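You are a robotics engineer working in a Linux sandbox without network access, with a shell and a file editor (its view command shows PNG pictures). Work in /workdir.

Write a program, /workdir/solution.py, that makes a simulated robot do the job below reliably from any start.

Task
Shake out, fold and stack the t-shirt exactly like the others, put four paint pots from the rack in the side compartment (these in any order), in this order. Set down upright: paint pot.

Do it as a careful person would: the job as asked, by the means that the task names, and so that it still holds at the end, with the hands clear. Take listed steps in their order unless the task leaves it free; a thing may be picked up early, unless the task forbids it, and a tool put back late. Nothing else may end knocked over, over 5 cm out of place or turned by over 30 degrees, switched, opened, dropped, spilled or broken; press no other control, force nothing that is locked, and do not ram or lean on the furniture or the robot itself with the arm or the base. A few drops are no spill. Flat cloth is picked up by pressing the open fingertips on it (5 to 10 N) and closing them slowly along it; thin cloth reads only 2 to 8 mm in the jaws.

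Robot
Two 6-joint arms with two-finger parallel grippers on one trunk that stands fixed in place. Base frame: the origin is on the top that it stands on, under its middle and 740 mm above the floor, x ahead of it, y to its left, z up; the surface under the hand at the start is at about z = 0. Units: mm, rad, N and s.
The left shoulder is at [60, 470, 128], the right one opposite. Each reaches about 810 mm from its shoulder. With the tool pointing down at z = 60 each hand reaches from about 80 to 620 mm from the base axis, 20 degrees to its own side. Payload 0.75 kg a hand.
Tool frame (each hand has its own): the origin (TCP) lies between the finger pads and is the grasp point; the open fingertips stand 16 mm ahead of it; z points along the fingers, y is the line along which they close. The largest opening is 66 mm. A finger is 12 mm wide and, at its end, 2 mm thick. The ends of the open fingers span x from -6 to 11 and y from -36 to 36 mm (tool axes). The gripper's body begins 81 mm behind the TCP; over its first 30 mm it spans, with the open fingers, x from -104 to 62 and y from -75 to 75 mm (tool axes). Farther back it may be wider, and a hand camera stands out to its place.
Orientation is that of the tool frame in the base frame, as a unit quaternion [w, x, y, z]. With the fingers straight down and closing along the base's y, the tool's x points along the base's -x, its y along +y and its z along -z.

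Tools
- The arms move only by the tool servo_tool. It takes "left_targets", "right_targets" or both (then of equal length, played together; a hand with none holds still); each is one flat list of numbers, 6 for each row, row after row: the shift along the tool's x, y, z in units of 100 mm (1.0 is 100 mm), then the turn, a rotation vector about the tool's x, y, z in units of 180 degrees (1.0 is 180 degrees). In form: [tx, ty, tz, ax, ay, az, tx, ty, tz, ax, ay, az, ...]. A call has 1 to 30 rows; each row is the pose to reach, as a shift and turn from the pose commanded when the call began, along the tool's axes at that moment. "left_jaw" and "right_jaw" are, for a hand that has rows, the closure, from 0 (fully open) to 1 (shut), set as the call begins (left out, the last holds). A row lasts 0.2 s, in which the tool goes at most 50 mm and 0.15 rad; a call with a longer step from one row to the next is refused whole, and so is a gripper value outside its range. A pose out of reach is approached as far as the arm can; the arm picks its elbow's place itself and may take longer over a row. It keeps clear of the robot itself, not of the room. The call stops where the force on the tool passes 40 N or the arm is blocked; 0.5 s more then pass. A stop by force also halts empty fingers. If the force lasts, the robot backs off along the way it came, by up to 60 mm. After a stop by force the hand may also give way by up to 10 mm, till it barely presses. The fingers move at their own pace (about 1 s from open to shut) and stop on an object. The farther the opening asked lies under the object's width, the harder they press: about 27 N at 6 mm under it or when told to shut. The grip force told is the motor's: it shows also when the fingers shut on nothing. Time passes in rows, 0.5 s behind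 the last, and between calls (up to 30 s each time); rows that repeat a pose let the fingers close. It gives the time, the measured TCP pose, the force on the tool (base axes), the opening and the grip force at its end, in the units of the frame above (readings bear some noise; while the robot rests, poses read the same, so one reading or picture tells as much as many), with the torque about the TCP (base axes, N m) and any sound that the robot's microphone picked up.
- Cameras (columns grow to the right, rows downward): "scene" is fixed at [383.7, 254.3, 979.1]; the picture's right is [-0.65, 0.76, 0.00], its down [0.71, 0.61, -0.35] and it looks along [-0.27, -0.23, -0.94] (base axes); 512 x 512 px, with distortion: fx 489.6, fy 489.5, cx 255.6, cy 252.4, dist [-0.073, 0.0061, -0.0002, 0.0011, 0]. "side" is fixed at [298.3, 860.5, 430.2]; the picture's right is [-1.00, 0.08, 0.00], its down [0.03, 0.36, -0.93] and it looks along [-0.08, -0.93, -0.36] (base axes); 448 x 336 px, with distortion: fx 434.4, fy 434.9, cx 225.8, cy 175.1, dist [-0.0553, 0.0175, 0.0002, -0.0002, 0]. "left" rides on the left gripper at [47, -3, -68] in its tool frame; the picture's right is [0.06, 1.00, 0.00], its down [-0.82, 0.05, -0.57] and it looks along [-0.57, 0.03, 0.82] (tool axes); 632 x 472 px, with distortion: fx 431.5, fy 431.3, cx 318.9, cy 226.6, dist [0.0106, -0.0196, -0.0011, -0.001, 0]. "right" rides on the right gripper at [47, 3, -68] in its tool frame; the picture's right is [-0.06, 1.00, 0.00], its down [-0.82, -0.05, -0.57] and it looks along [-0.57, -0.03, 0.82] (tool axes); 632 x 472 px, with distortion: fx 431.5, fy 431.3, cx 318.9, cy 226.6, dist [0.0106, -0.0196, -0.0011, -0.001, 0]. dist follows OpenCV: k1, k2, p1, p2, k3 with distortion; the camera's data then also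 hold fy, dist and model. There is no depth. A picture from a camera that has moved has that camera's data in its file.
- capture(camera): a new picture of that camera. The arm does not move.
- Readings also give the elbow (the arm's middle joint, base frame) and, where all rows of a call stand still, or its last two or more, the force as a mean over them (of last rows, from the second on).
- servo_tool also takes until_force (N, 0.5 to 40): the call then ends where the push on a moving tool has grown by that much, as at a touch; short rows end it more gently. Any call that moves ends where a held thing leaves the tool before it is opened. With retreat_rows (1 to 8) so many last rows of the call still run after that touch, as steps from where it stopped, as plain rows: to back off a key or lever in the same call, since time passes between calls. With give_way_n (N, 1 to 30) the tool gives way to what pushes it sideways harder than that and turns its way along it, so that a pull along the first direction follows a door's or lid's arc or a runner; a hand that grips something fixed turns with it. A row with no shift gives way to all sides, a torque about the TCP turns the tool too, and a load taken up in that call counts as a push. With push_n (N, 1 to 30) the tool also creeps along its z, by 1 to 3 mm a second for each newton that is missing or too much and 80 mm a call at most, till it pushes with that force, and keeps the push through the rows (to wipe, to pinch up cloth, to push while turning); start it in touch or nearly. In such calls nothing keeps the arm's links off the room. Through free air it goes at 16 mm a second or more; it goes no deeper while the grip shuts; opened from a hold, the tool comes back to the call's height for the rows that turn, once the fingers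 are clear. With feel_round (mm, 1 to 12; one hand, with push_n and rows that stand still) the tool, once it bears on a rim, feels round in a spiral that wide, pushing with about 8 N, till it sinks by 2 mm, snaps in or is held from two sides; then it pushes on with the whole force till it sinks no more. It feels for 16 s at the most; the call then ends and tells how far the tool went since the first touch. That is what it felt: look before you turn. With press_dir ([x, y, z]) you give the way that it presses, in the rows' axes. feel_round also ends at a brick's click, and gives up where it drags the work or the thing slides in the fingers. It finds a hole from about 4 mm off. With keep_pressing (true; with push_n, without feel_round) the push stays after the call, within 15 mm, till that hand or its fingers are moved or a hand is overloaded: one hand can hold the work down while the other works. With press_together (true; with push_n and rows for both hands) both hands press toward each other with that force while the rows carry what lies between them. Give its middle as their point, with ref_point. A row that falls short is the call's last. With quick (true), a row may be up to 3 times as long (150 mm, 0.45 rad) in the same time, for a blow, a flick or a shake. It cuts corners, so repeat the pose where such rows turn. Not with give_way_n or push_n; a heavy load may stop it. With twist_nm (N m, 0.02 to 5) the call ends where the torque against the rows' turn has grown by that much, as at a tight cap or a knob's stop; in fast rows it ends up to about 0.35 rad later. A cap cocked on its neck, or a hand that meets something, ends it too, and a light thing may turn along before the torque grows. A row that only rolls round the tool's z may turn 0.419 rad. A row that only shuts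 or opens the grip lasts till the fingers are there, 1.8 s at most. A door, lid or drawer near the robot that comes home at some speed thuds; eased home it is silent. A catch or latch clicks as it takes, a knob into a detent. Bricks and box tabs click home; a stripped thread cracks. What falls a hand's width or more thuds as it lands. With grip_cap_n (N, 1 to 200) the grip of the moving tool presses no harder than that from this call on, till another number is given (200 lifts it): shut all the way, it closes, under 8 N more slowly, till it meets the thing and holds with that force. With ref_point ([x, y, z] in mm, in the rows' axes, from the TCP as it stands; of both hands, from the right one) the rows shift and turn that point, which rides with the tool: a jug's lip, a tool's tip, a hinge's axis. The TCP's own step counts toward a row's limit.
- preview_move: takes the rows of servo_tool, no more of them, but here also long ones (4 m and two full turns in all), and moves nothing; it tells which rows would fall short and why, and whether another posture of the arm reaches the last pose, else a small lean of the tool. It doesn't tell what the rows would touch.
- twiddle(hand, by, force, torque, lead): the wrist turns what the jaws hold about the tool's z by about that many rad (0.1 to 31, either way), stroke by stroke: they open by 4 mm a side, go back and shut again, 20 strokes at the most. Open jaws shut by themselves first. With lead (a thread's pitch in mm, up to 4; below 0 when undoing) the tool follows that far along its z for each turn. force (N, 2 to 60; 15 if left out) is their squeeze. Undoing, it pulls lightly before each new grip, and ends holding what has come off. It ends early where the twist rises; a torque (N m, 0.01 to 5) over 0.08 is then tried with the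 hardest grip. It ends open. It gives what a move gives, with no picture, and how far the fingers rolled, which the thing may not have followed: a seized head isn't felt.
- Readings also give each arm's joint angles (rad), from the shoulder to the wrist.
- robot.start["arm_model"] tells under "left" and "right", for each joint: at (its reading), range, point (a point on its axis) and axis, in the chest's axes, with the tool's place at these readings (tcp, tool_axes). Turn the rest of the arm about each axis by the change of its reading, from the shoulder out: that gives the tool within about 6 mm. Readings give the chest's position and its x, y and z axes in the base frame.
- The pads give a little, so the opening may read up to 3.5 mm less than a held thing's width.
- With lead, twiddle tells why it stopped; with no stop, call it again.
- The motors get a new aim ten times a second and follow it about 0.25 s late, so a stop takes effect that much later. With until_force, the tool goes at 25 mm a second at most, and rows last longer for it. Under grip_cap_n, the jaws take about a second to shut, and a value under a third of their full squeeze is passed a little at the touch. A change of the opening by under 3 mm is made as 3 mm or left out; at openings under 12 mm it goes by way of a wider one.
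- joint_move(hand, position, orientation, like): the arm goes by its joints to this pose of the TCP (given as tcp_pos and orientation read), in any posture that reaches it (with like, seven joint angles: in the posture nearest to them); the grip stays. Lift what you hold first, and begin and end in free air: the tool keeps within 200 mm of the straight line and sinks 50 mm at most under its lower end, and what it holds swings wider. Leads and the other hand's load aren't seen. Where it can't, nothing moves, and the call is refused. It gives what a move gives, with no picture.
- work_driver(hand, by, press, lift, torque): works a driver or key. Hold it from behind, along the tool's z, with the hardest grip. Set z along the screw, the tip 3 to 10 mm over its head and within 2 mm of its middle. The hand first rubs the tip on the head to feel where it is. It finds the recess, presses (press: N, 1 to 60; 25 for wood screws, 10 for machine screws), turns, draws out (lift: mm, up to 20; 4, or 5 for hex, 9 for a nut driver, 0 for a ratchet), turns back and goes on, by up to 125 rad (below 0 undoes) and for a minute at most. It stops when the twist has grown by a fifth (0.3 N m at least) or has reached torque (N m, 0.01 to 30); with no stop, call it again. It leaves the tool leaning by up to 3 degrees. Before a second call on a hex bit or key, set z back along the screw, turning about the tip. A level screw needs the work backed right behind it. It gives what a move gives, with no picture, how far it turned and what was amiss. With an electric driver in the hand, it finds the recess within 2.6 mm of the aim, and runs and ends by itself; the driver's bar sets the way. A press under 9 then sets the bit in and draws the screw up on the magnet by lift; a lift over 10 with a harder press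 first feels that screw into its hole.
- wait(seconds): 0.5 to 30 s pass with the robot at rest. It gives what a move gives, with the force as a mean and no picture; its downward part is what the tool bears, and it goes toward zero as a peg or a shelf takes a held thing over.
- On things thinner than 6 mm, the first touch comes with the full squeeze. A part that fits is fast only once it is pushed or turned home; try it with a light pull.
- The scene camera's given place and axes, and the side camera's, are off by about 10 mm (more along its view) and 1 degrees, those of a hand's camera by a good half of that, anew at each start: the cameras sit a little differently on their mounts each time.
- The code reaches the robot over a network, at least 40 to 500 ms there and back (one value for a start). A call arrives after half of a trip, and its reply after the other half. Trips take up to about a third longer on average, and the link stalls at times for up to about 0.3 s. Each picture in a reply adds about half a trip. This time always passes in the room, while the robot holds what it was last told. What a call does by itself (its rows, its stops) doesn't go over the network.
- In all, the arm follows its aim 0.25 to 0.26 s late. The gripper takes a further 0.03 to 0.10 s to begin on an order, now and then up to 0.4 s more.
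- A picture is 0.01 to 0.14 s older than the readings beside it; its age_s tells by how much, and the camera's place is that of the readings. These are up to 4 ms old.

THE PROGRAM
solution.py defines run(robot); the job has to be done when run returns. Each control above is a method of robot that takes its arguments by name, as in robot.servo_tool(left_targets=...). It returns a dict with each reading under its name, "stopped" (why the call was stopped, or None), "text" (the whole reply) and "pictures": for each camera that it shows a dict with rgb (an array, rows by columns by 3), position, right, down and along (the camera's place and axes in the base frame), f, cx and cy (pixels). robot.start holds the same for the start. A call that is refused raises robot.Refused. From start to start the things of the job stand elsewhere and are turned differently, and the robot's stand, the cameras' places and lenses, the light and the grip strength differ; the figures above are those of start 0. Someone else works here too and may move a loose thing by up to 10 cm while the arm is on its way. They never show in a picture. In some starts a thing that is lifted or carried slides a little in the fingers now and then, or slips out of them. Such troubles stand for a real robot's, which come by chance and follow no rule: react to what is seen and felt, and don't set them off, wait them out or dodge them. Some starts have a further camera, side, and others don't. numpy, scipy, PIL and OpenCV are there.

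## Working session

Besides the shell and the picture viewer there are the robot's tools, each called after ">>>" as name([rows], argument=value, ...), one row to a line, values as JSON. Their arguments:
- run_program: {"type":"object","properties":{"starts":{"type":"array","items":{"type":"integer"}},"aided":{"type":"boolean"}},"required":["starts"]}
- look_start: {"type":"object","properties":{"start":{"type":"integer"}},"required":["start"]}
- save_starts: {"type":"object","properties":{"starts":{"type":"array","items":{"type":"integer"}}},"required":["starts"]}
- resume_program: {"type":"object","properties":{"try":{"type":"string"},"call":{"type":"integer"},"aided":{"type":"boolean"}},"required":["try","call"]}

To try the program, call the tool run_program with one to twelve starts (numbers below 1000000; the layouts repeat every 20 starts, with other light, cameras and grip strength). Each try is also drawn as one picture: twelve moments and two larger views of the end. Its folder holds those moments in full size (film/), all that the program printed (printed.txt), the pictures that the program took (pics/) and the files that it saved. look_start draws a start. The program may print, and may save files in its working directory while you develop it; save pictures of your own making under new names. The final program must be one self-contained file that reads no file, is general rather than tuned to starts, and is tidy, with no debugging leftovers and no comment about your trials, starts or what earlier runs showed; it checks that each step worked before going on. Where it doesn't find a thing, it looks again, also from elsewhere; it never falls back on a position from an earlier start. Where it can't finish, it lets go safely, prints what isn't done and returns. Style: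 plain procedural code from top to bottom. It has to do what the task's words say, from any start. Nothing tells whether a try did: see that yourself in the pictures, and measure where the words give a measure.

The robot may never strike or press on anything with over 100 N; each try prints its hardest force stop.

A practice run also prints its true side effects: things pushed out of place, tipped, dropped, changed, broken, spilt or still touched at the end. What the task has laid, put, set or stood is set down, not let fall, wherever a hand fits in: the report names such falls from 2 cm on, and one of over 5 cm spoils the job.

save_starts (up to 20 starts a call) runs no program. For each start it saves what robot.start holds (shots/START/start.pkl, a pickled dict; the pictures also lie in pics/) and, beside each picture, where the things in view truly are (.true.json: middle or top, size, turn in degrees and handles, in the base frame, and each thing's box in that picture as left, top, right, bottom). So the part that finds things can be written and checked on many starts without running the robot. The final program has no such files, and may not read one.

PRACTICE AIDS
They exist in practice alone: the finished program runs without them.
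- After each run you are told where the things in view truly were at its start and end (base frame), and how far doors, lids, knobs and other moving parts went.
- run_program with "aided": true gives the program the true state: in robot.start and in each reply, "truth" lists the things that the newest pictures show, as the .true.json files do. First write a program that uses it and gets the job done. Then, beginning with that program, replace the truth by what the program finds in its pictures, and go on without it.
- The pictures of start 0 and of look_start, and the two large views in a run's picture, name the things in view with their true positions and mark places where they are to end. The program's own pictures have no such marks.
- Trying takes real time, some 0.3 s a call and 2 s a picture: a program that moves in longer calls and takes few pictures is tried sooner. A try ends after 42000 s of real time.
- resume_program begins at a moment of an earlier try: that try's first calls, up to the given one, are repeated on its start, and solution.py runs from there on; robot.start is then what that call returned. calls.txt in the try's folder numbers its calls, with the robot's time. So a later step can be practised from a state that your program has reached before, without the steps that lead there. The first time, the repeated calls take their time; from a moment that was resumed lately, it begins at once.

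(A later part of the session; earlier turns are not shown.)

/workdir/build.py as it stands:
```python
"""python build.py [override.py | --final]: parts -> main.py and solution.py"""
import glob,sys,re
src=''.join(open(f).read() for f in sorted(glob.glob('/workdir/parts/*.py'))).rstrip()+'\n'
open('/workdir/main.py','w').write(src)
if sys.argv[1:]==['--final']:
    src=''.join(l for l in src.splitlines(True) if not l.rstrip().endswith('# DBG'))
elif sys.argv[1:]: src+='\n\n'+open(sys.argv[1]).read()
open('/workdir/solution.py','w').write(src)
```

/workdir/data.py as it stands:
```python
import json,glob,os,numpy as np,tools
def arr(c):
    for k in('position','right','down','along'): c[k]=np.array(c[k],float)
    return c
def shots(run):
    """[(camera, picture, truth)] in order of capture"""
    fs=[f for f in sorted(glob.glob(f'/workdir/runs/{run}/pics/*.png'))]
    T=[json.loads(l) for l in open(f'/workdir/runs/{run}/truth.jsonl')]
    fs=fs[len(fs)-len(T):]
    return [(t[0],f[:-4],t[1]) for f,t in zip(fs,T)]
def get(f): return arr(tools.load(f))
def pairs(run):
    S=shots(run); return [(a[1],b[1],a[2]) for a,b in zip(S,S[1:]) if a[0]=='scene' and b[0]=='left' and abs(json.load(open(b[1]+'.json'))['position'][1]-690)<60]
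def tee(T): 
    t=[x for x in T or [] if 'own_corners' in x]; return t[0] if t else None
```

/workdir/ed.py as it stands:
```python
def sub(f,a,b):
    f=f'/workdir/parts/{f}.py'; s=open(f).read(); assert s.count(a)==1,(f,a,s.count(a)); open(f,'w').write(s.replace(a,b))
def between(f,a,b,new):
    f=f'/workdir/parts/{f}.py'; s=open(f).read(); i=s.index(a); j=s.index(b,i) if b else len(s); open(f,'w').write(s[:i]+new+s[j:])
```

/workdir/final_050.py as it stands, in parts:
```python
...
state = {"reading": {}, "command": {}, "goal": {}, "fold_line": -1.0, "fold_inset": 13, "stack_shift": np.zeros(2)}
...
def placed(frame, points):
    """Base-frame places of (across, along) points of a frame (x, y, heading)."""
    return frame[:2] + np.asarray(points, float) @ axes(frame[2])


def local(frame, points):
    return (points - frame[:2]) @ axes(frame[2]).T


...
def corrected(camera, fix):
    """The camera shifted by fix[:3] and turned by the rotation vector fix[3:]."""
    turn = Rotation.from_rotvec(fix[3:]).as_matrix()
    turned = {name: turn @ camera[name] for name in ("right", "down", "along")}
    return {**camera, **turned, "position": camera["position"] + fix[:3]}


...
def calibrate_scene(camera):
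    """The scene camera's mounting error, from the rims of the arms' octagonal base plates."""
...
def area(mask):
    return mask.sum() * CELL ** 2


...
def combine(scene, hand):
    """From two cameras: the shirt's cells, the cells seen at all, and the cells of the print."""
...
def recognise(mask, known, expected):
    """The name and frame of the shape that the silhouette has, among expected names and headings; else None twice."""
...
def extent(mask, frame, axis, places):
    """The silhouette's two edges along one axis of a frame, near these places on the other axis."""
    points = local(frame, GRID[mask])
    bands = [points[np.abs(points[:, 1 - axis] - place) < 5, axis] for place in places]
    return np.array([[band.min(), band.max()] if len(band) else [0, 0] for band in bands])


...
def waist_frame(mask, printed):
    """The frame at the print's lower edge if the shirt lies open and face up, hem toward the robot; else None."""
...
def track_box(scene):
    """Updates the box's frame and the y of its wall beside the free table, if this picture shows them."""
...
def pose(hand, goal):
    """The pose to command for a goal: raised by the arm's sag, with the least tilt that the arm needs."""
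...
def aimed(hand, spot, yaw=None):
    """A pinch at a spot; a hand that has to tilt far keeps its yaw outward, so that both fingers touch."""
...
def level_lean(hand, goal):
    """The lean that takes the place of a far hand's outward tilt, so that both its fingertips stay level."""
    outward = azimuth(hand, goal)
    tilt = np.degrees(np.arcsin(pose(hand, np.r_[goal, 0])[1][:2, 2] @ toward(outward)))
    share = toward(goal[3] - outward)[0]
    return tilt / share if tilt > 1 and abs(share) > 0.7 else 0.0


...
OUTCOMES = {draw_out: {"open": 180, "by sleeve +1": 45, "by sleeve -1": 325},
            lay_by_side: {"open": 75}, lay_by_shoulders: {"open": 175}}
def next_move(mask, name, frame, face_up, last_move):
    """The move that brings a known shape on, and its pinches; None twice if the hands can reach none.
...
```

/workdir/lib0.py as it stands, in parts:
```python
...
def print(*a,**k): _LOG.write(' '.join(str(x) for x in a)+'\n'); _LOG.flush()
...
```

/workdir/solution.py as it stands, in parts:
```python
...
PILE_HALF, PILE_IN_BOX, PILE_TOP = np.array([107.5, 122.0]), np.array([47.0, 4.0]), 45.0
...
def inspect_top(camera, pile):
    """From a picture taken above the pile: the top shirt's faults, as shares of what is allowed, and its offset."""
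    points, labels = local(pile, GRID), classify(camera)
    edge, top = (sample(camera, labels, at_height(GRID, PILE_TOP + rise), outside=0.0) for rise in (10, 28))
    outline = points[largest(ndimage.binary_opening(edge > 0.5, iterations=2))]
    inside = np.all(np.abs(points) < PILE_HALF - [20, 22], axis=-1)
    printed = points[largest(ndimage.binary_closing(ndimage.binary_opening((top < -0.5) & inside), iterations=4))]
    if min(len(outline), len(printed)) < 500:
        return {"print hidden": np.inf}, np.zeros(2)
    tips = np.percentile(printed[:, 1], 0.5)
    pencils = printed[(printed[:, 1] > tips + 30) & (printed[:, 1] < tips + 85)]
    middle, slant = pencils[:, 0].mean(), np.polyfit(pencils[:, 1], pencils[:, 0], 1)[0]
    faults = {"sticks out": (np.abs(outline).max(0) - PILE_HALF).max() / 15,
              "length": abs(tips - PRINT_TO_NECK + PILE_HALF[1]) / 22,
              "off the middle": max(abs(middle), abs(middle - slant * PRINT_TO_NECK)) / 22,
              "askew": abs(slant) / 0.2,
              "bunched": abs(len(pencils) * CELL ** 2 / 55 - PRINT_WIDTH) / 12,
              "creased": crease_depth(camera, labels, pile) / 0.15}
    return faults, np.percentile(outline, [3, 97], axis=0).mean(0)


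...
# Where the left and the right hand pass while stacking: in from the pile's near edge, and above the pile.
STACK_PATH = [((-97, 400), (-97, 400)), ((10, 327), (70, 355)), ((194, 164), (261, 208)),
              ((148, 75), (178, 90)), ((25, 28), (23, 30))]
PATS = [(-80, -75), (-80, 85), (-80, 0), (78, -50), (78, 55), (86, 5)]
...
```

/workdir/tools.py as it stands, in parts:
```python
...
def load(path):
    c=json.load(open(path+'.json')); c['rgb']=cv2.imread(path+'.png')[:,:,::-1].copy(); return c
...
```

```bash
cd /workdir && cat > t42.py <<'EOF'
import sys,glob,json,pickle,numpy as np,cv2,importlib.util
spec=importlib.util.spec_from_file_location('M','/workdir/final_050.py'); M=importlib.util.module_from_spec(spec); spec.loader.exec_module(M)
from data import get
for s in sys.argv[2:]:
    F=[f[:-4] for f in sorted(glob.glob(f'runs/{sys.argv[1]}_start{s}/pics/*scene.png'),key=lambda f:int(f.split('/')[-1].split('_')[0]))][1:]
    fix=M.calibrate_scene(get(F[0])); M.state.pop('box',None); M.track_box(M.corrected(get(F[1]),fix))
    last_move,lays,half=M.draw_out,0,0; out=[]
    for f in F:
        n=int(f.split('/')[-1].split('_')[0]); L=glob.glob(f'runs/{sys.argv[1]}_start{s}/pics/{n+1:03d}_left.png')
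        if not L: continue
        c=M.corrected(get(f),fix); mask,known,printed=M.combine(c,get(L[0][:-4])); M.track_box(c)
        kind,pin=None,None
        if half and M.area(mask)<135000 and M.area(printed)>7000 and half<3:
            kind='half'; half+=1; last_move,lays=M.draw_out,0
        else:
            half=0; w=M.waist_frame(mask,printed)
            if w is not None:
                kind='F'; half=1; last_move,lays=M.draw_out,0
                places=np.arange(20,110,15); sides=np.array([-1,1])@np.polyfit(places,M.extent(mask,w,0,places),1); pin=M.aimed('right',M.placed(w,[sides[0]+16,-1]),w[2]+90)
            else:
                name,frame=M.recognise(mask,known,M.OUTCOMES[last_move]) if lays<7 else (None,None)
                move,p=M.next_move(mask,name,frame,M.area(printed)>(500 if lays<3 else 3000),last_move) if name else (None,None)
                if move: lays+=1; last_move=move; kind=move.__name__; pin=p['right']
                else: last_move,lays=M.draw_out,0; kind='draw2' if M.area(mask)>40000 else 'draw1'
        out.append((n,kind,pin,M.state['box'].copy(),M.state['wall']))
    pickle.dump(out,open(f'creep_{sys.argv[1]}_{s}.pkl','wb')); print(s,len(out),flush=True)
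EOF
export OMP_NUM_THREADS=1 OPENBLAS_NUM_THREADS=1
(python t42.py 050 129 113 114 115 116 117 > c1.txt 2>&1 &) ; time python t42.py 050 112 118 119 120 124 125; sleep 20; cat c1.txt
```

```text
112 19
118 16
119 24
120 15
124 20
125 6
129 33
113 27
114 8
115 6
116 12
117 6
real	1m52.728s
user	1m47.792s
sys	0m3.192s
```

```bash
cd /workdir && cat > t43.py <<'EOF'
import sys,glob,pickle,numpy as np,importlib.util
spec=importlib.util.spec_from_file_location('M','/workdir/final_050.py'); M=importlib.util.module_from_spec(spec); spec.loader.exec_module(M)
rows=[]
for f in sorted(glob.glob(f'creep_{sys.argv[1]}_*.pkl')):
    o=pickle.load(open(f,'rb'))
    for a,b in zip(o,o[1:]):
        d=M.placed(b[3],[-171,146])-M.placed(a[3],[-171,146]); pin=a[2]; info=''
        if pin is not None:
            lean=M.level_lean('right',(pin[0],pin[1],18,pin[2])); T=M.pose('right',np.r_[pin[:2],18,pin[2],lean])[1]
            place=np.array([*pin[:2],3+8*abs(T[2,0])])-T@[2.5,0,16]; cam=place+T@[47,3,-68]
            info=f'pin {np.int32(pin[:2])} gap {M.np.linalg.norm(np.maximum(np.abs(M.local(a[3],np.array(pin[:2])))-M.BOX_HALF,0)):.0f} tilt {np.degrees(np.arccos(-T[2,2])):.0f} cam z {cam[2]:.0f} in box {np.int32(M.local(a[3],cam[:2])-[-171,146])}'
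        rows.append((a[1],-np.linalg.norm(d),f[-7:-4],a[0],np.int32(d),info,np.int32(M.placed(a[3],[-171,146]))))
for r in sorted(rows,key=lambda r:r[:2]):
    if r[0] in('draw1','half') and r[1]>-4: continue
    print(r[0],r[2],r[3],r[4],r[5],'corner',r[6])
EOF
python t43.py 050
```

```text
F 124 483 [ 2 -1] pin [373 174] gap 135 tilt 41 cam z 42 in box [ -62 -152] corner [491  53]
F 119 233 [ 1 -1] pin [368 155] gap 115 tilt 35 cam z 52 in box [ -41 -166] corner [495  43]
F 120 182 [0 1] pin [363 134] gap 104 tilt 28 cam z 60 in box [ -33 -201] corner [525  23]
F 125 103 [ 0 -1] pin [376 172] gap 120 tilt 40 cam z 43 in box [ -43 -175] corner [511  53]
F 113 328 [1 0] pin [358 178] gap 131 tilt 40 cam z 44 in box [ -52 -192] corner [511  47]
F 124 326 [-1  0] pin [401 148] gap 107 tilt 38 cam z 47 in box [ -38 -132] corner [493  50]
F 112 457 [-1  0] pin [357 176] gap 135 tilt 39 cam z 45 in box [ -62 -155] corner [480  55]
F 117 99 [0 0] pin [372 206] gap 158 tilt 52 cam z 27 in box [ -75 -163] corner [496  52]
F 115 99 [0 0] pin [374 139] gap 122 tilt 31 cam z 56 in box [ -51 -181] corner [515  17]
F 129 705 [-1  0] pin [402 201] gap 124 tilt 56 cam z 20 in box [-49 -88] corner [451  83]
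F 119 443 [0 0] pin [366 161] gap 121 tilt 36 cam z 50 in box [ -45 -170] corner [497  42]
F 119 484 [0 0] pin [390 151] gap 111 tilt 36 cam z 49 in box [ -37 -149] corner [497  42]
F 120 142 [0 0] pin [339 139] gap 107 tilt 27 cam z 62 in box [ -36 -223] corner [526  25]
F 114 150 [0 0] pin [384 143] gap 108 tilt 33 cam z 53 in box [ -31 -200] corner [538  16]
F 120 332 [0 0] pin [370 131] gap 100 tilt 28 cam z 60 in box [ -30 -194] corner [525  25]
F 129 134 [0 0] pin [372 173] gap 122 tilt 40 cam z 43 in box [ -45 -170] corner [502  53]
F 113 686 [0 0] pin [364 164] gap 122 tilt 36 cam z 49 in box [ -44 -196] corner [519  37]
F 116 290 [-1  0] pin [363 192] gap 143 tilt 45 cam z 37 in box [ -65 -171] corner [499  61]
F 113 461 [0 0] pin [356 182] gap 134 tilt 41 cam z 42 in box [ -54 -195] corner [512  48]
F 116 142 [-1  0] pin [384 165] gap 114 tilt 40 cam z 44 in box [ -40 -155] corner [500  61]
F 113 110 [0 0] pin [366 178] gap 129 tilt 41 cam z 42 in box [ -50 -185] corner [512  49]
F 118 383 [0 0] pin [394 167] gap 125 tilt 42 cam z 41 in box [ -46 -164] corner [513  39]
F 118 145 [0 0] pin [394 161] gap 119 tilt 40 cam z 44 in box [ -41 -165] corner [515  39]
F 112 131 [0 0] pin [411 152] gap 99 tilt 40 cam z 44 in box [ -29 -121] corner [490  62]
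draw2 112 24 [ 2 -1]  corner [503  53]
draw2 125 24 [ 1 -1]  corner [511  53]
draw2 129 232 [ 1 -1]  corner [500  54]
draw2 129 626 [2 0]  corner [449  84]
draw2 119 72 [ 1 -1]  corner [495  42]
draw2 124 60 [ 2 -1]  corner [499  52]
draw2 124 157 [ 2 -1]  corner [499  52]
draw2 119 301 [ 1 -1]  corner [495  43]
draw2 120 285 [ 1 -1]  corner [524  26]
draw2 124 424 [ 2 -1]  corner [491  53]
draw2 112 258 [ 2 -1]  corner [489  63]
draw2 113 595 [ 1 -1]  corner [512  48]
draw2 129 25 [ 1 -1]  corner [500  54]
draw2 116 26 [ 1 -1]  corner [506  59]
draw2 114 24 [ 1 -1]  corner [536  18]
draw2 116 240 [ 2 -1]  corner [498  62]
draw2 113 26 [ 1 -1]  corner [512  49]
draw2 129 583 [ 1 -1]  corner [449  85]
draw2 115 26 [ 1 -1]  corner [513  19]
draw2 113 222 [ 0 -1]  corner [512  49]
draw2 113 552 [ 1 -1]  corner [511  49]
draw2 112 57 [0 0]  corner [505  52]
draw2 118 243 [0 0]  corner [515  38]
draw2 118 272 [0 0]  corner [514  39]
draw2 114 81 [0 0]  corner [537  17]
draw2 117 25 [0 0]  corner [498  56]
draw2 129 599 [-1  0]  corner [450  84]
draw2 119 330 [0 0]  corner [497  42]
draw2 124 95 [-1  0]  corner [501  51]
draw2 124 186 [-1  0]  corner [501  51]
draw2 129 557 [-1  0]  corner [450  85]
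draw2 113 418 [0 0]  corner [511  49]
draw2 129 410 [0 0]  corner [484  64]
draw2 124 125 [-1  0]  corner [500  51]
draw2 124 211 [-1  0]  corner [500  51]
draw2 112 305 [-1  0]  corner [490  62]
draw2 129 258 [0 0]  corner [502  53]
draw2 113 580 [0 0]  corner [513  48]
draw2 113 526 [0 0]  corner [512  48]
draw2 129 60 [0 0]  corner [502  53]
draw2 119 37 [0 0]  corner [496  43]
draw2 119 358 [0 0]  corner [496  42]
draw2 112 339 [0 0]  corner [489  63]
draw2 118 25 [0 0]  corner [515  39]
draw2 120 25 [0 0]  corner [524  29]
draw2 113 247 [0 0]  corner [513  48]
draw2 112 230 [0 0]  corner [489  63]
lay_by_shoulders 129 522 [-15   7] pin [466 119] gap 42 tilt 40 cam z 43 in box [ 22 -55] corner [466  76]
lay_by_shoulders 112 365 [-9 -6] pin [480 106] gap 44 tilt 40 cam z 44 in box [ 17 -66] corner [489  62]
lay_by_shoulders 129 487 [-8  7] pin [471 138] gap 74 tilt 48 cam z 33 in box [ -3 -65] corner [483  65]
lay_by_shoulders 117 78 [-2 -3] pin [468 142] gap 88 tilt 48 cam z 32 in box [-14 -84] corner [499  55]
lay_by_shoulders 124 256 [-3 -1] pin [141 244] gap 232 tilt 41 cam z 42 in box [-142 -354] corner [496  54]
lay_by_shoulders 112 111 [-1 -2] pin [139 236] gap 215 tilt 39 cam z 45 in box [-127 -353] corner [492  65]
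lay_by_shoulders 124 307 [ 0 -3] pin [100 214] gap 221 tilt 31 cam z 56 in box [-126 -388] corner [493  53]
lay_by_shoulders 129 113 [ 1 -1] pin [123 230] gap 203 tilt 36 cam z 49 in box [-102 -385] corner [500  54]
lay_by_shoulders 118 318 [ 1 -1] pin [415  94] gap 53 tilt 25 cam z 64 in box [  10 -140] corner [513  40]
lay_by_shoulders 115 78 [ 1 -1] pin [452  90] gap 72 tilt 31 cam z 57 in box [  -8 -109] corner [513  18]
lay_by_shoulders 129 686 [2 0] pin [479 116] gap 43 tilt 43 cam z 40 in box [ 34 -31] corner [449  84]
lay_by_shoulders 112 405 [2 0] pin [ 72 260] gap 270 tilt 46 cam z 35 in box [-167 -392] corner [479  56]
lay_by_shoulders 113 667 [ 1 -1] pin [ 66 215] gap 232 tilt 31 cam z 57 in box [ -84 -456] corner [517  38]
lay_by_shoulders 119 425 [ 1 -1] pin [ 52 246] gap 258 tilt 41 cam z 42 in box [-123 -442] corner [495  43]
lay_by_shoulders 113 443 [ 1 -1] pin [454 120] gap 71 tilt 39 cam z 46 in box [   0 -107] corner [510  49]
lay_by_shoulders 116 121 [ 2 -1] pin [ 92 247] gap 242 tilt 42 cam z 42 in box [-134 -402] corner [498  62]
lay_by_shoulders 114 129 [ 1 -1] pin [104 229] gap 229 tilt 36 cam z 50 in box [ -78 -452] corner [536  18]
lay_by_shoulders 120 122 [1 0] pin [115 172] gap 180 tilt 19 cam z 71 in box [ -63 -420] corner [524  25]
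lay_by_shoulders 113 309 [ 0 -1] pin [464 119] gap 71 tilt 40 cam z 43 in box [  0 -99] corner [511  49]
lay_by_shoulders 129 285 [0 0] pin [477 123] gap 70 tilt 44 cam z 38 in box [  0 -78] corner [501  54]
lay_by_shoulders 113 273 [0 0] pin [463 121] gap 73 tilt 40 cam z 43 in box [  -1 -101] corner [512  48]
lay_by_shoulders 129 652 [-1  0] pin [474 138] gap 59 tilt 48 cam z 32 in box [ 15 -34] corner [451  83]
lay_by_shoulders 129 322 [0 0] pin [446 117] gap 66 tilt 36 cam z 50 in box [   2 -102] corner [499  53]
lay_by_shoulders 124 465 [-1  0] pin [103 224] gap 229 tilt 34 cam z 52 in box [-134 -383] corner [492  53]
lay_by_shoulders 120 77 [0 0] pin [468 110] gap 79 tilt 39 cam z 46 in box [  -7 -109] corner [525  30]
lay_by_shoulders 129 357 [0 0] pin [130 236] gap 203 tilt 39 cam z 46 in box [-112 -357] corner [484  64]
lay_by_shoulders 120 314 [0 0] pin [502  82] gap 56 tilt 38 cam z 47 in box [ 11 -79] corner [526  24]
lay_by_shoulders 125 80 [0 0] pin [466 112] gap 60 tilt 39 cam z 45 in box [  9 -98] corner [512  53]
lay_by_shoulders 112 285 [-1  0] pin [459 103] gap 45 tilt 35 cam z 51 in box [ 16 -85] corner [491  62]
lay_by_shoulders 113 621 [0 0] pin [473 133] gap 86 tilt 46 cam z 35 in box [-11 -94] corner [514  47]
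lay_by_shoulders 129 452 [0 0] pin [456 142] gap 80 tilt 45 cam z 36 in box [ -9 -80] corner [485  64]
lay_by_shoulders 119 121 [0 0] pin [131 234] gap 209 tilt 38 cam z 47 in box [-111 -375] corner [496  41]
lay_by_shoulders 119 177 [0 0] pin [441  95] gap 54 tilt 29 cam z 58 in box [  10 -102] corner [496  41]
lay_by_shoulders 116 270 [-1  0] pin [469 125] gap 67 tilt 43 cam z 40 in box [  0 -84] corner [500  61]
lay_by_shoulders 113 89 [0 0] pin [460 128] gap 80 tilt 42 cam z 41 in box [  -7 -104] corner [513  48]
lay_by_shoulders 119 214 [0 0] pin [437 113] gap 72 tilt 33 cam z 53 in box [  -3 -106] corner [496  42]
lay_by_shoulders 118 363 [0 0] pin [ 56 240] gap 255 tilt 39 cam z 46 in box [-103 -462] corner [514  39]
lay_by_shoulders 112 438 [0 0] pin [432 106] gap 57 tilt 31 cam z 56 in box [  3 -95] corner [480  56]
lay_by_shoulders 119 384 [0 0] pin [453 101] gap 60 tilt 33 cam z 53 in box [  6 -93] corner [496  42]
lay_by_shoulders 116 80 [0 0] pin [474 111] gap 51 tilt 40 cam z 44 in box [ 13 -78] corner [498  62]
lay_by_shoulders 118 57 [0 0] pin [447 111] gap 71 tilt 35 cam z 51 in box [  -1 -117] corner [515  38]
lay_by_shoulders 118 123 [0 0] pin [ 88 197] gap 203 tilt 26 cam z 63 in box [ -72 -434] corner [515  39]
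lay_by_side 129 341 [-14  10] pin [502  94] gap 40 tilt 41 cam z 42 in box [ 25 -54] corner [498  53]
lay_by_side 112 92 [-12  12] pin [513 106] gap 54 tilt 47 cam z 34 in box [ 12 -51] corner [504  53]
lay_by_side 116 60 [-10   4] pin [510 105] gap 47 tilt 46 cam z 35 in box [ 19 -58] corner [508  58]
lay_by_side 113 639 [ 4 -9] pin [506  90] gap 42 tilt 40 cam z 43 in box [ 25 -64] corner [513  48]
lay_by_side 129 506 [-8  4] pin [478 114] gap 41 tilt 41 cam z 42 in box [ 23 -53] corner [475  72]
lay_by_side 120 98 [ 0 -5] pin [472  74] gap 42 tilt 30 cam z 57 in box [  21 -102] corner [524  30]
lay_by_side 124 239 [-2  1] pin [512  94] gap 44 tilt 43 cam z 40 in box [ 21 -47] corner [499  52]
lay_by_side 119 141 [ 1 -1] pin [508 102] gap 62 tilt 44 cam z 37 in box [  8 -45] corner [495  42]
lay_by_side 117 58 [ 1 -1] pin [208 221] gap 175 tilt 38 cam z 47 in box [ -91 -306] corner [497  56]
lay_by_side 129 377 [ 1 -1] pin [524 112] gap 62 tilt 52 cam z 27 in box [ 22 -21] corner [483  65]
lay_by_side 129 435 [ 1 -1] pin [225 237] gap 192 tilt 44 cam z 37 in box [-106 -273] corner [483  65]
lay_by_side 129 305 [ 0 -1] pin [472  94] gap 40 tilt 35 cam z 51 in box [ 25 -81] corner [500  54]
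lay_by_side 118 82 [-1  0] pin [446  82] gap 41 tilt 27 cam z 61 in box [  21 -115] corner [515  39]
lay_by_side 118 104 [1 0] pin [476  80] gap 40 tilt 32 cam z 55 in box [ 25 -88] corner [513  39]
lay_by_side 120 57 [1 0] pin [188 218] gap 185 tilt 36 cam z 50 in box [ -94 -357] corner [524  29]
lay_by_side 124 275 [0 0] pin [468  90] gap 40 tilt 33 cam z 54 in box [ 18 -79] corner [493  52]
lay_by_side 125 60 [0 0] pin [189 251] gap 203 tilt 46 cam z 34 in box [-110 -342] corner [513  52]
lay_by_side 113 59 [0 0] pin [182 222] gap 177 tilt 36 cam z 50 in box [ -88 -349] corner [514  48]
lay_by_side 119 103 [0 0] pin [500 106] gap 66 tilt 44 cam z 38 in box [  4 -54] corner [497  41]
lay_by_side 119 159 [0 0] pin [ 64 256] gap 259 tilt 44 cam z 37 in box [-128 -435] corner [497  41]
lay_by_side 112 422 [-1  0] pin [502 108] gap 57 tilt 45 cam z 37 in box [ 12 -38] corner [481  55]
lay_by_side 118 345 [0 0] pin [481  81] gap 42 tilt 33 cam z 53 in box [ 24 -86] corner [515  39]
lay_by_side 129 670 [-1  0] pin [488 100] gap 41 tilt 39 cam z 45 in box [ 48 -25] corner [450  84]
lay_by_side 115 58 [0 0] pin [192 210] gap 195 tilt 33 cam z 54 in box [-111 -340] corner [514  18]
lay_by_side 129 471 [0 0] pin [520  86] gap 42 tilt 42 cam z 40 in box [ 44 -26] corner [484  64]
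lay_by_side 124 291 [-1  0] pin [ 74 252] gap 267 tilt 43 cam z 40 in box [-157 -409] corner [494  53]
lay_by_side 112 389 [-1  0] pin [510  84] gap 41 tilt 40 cam z 44 in box [ 34 -32] corner [480  56]
lay_by_side 119 403 [0 0] pin [528  68] gap 40 tilt 40 cam z 45 in box [ 38 -29] corner [496  42]
lay_by_side 124 449 [-1  0] pin [220 206] gap 184 tilt 34 cam z 52 in box [-106 -285] corner [493  52]
lay_by_side 129 541 [-1  0] pin [481 116] gap 44 tilt 43 cam z 40 in box [ 35 -30] corner [451  84]
lay_by_side 129 394 [0 0] pin [ 74 265] gap 251 tilt 48 cam z 33 in box [-137 -406] corner [485  64]
lay_by_side 114 59 [0 0] pin [505  94] gap 74 tilt 41 cam z 42 in box [  0 -90] corner [538  16]
lay_by_side 129 94 [0 0] pin [201 231] gap 185 tilt 40 cam z 43 in box [ -98 -318] corner [501  54]
lay_by_side 119 197 [0 0] pin [474  82] gap 41 tilt 33 cam z 54 in box [ 22 -73] corner [495  42]
lay_by_side 118 299 [0 0] pin [209 215] gap 170 tilt 35 cam z 50 in box [ -86 -327] corner [513  39]
lay_by_side 114 111 [0 0] pin [218 190] gap 144 tilt 29 cam z 59 in box [ -58 -348] corner [536  18]
lay_by_side 116 102 [0 0] pin [476 102] gap 41 tilt 37 cam z 47 in box [ 21 -77] corner [498  62]
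lay_by_side 113 292 [0 0] pin [463  94] gap 46 tilt 33 cam z 53 in box [ 20 -99] corner [512  49]
```

```bash
cd /workdir && python - <<'EOF'
from ed import *
sub('h_fold','''STACK_PATH = [((-97, 400), (-97, 400)), ((10, 327), (70, 355)), ((194, 164), (261, 208)),
              ((148, 75), (178, 90)), ((25, 28), (23, 30))]''','''STACK_PATH = [((-101, 400), (-101, 400)), ((6, 327), (58, 355)), ((190, 164), (248, 208)),
              ((146, 75), (172, 90)), ((25, 28), (25, 30))]''')
sub('d_box','''              "length": abs(''','''              "too large": (np.ptp(outline, axis=0) - 2 * PILE_HALF).max() / 24,
              "length": abs(''')
EOF
python build.py --final; python lint.py; diff final_050.py solution.py; cp solution.py final_051.py; rm -rf parts_051; cp -r parts parts_051
```

```text
unused top: ['run'] dups []
[]
498a499
>               "too large": (np.ptp(outline, axis=0) - 2 * PILE_HALF).max() / 24,
1097,1098c1098,1099
< STACK_PATH = [((-97, 400), (-97, 400)), ((10, 327), (70, 355)), ((194, 164), (261, 208)),
<               ((148, 75), (178, 90)), ((25, 28), (23, 30))]
---
> STACK_PATH = [((-101, 400), (-101, 400)), ((6, 327), (58, 355)), ((190, 164), (248, 208)),
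>               ((146, 75), (172, 90)), ((25, 28), (25, 30))]
```

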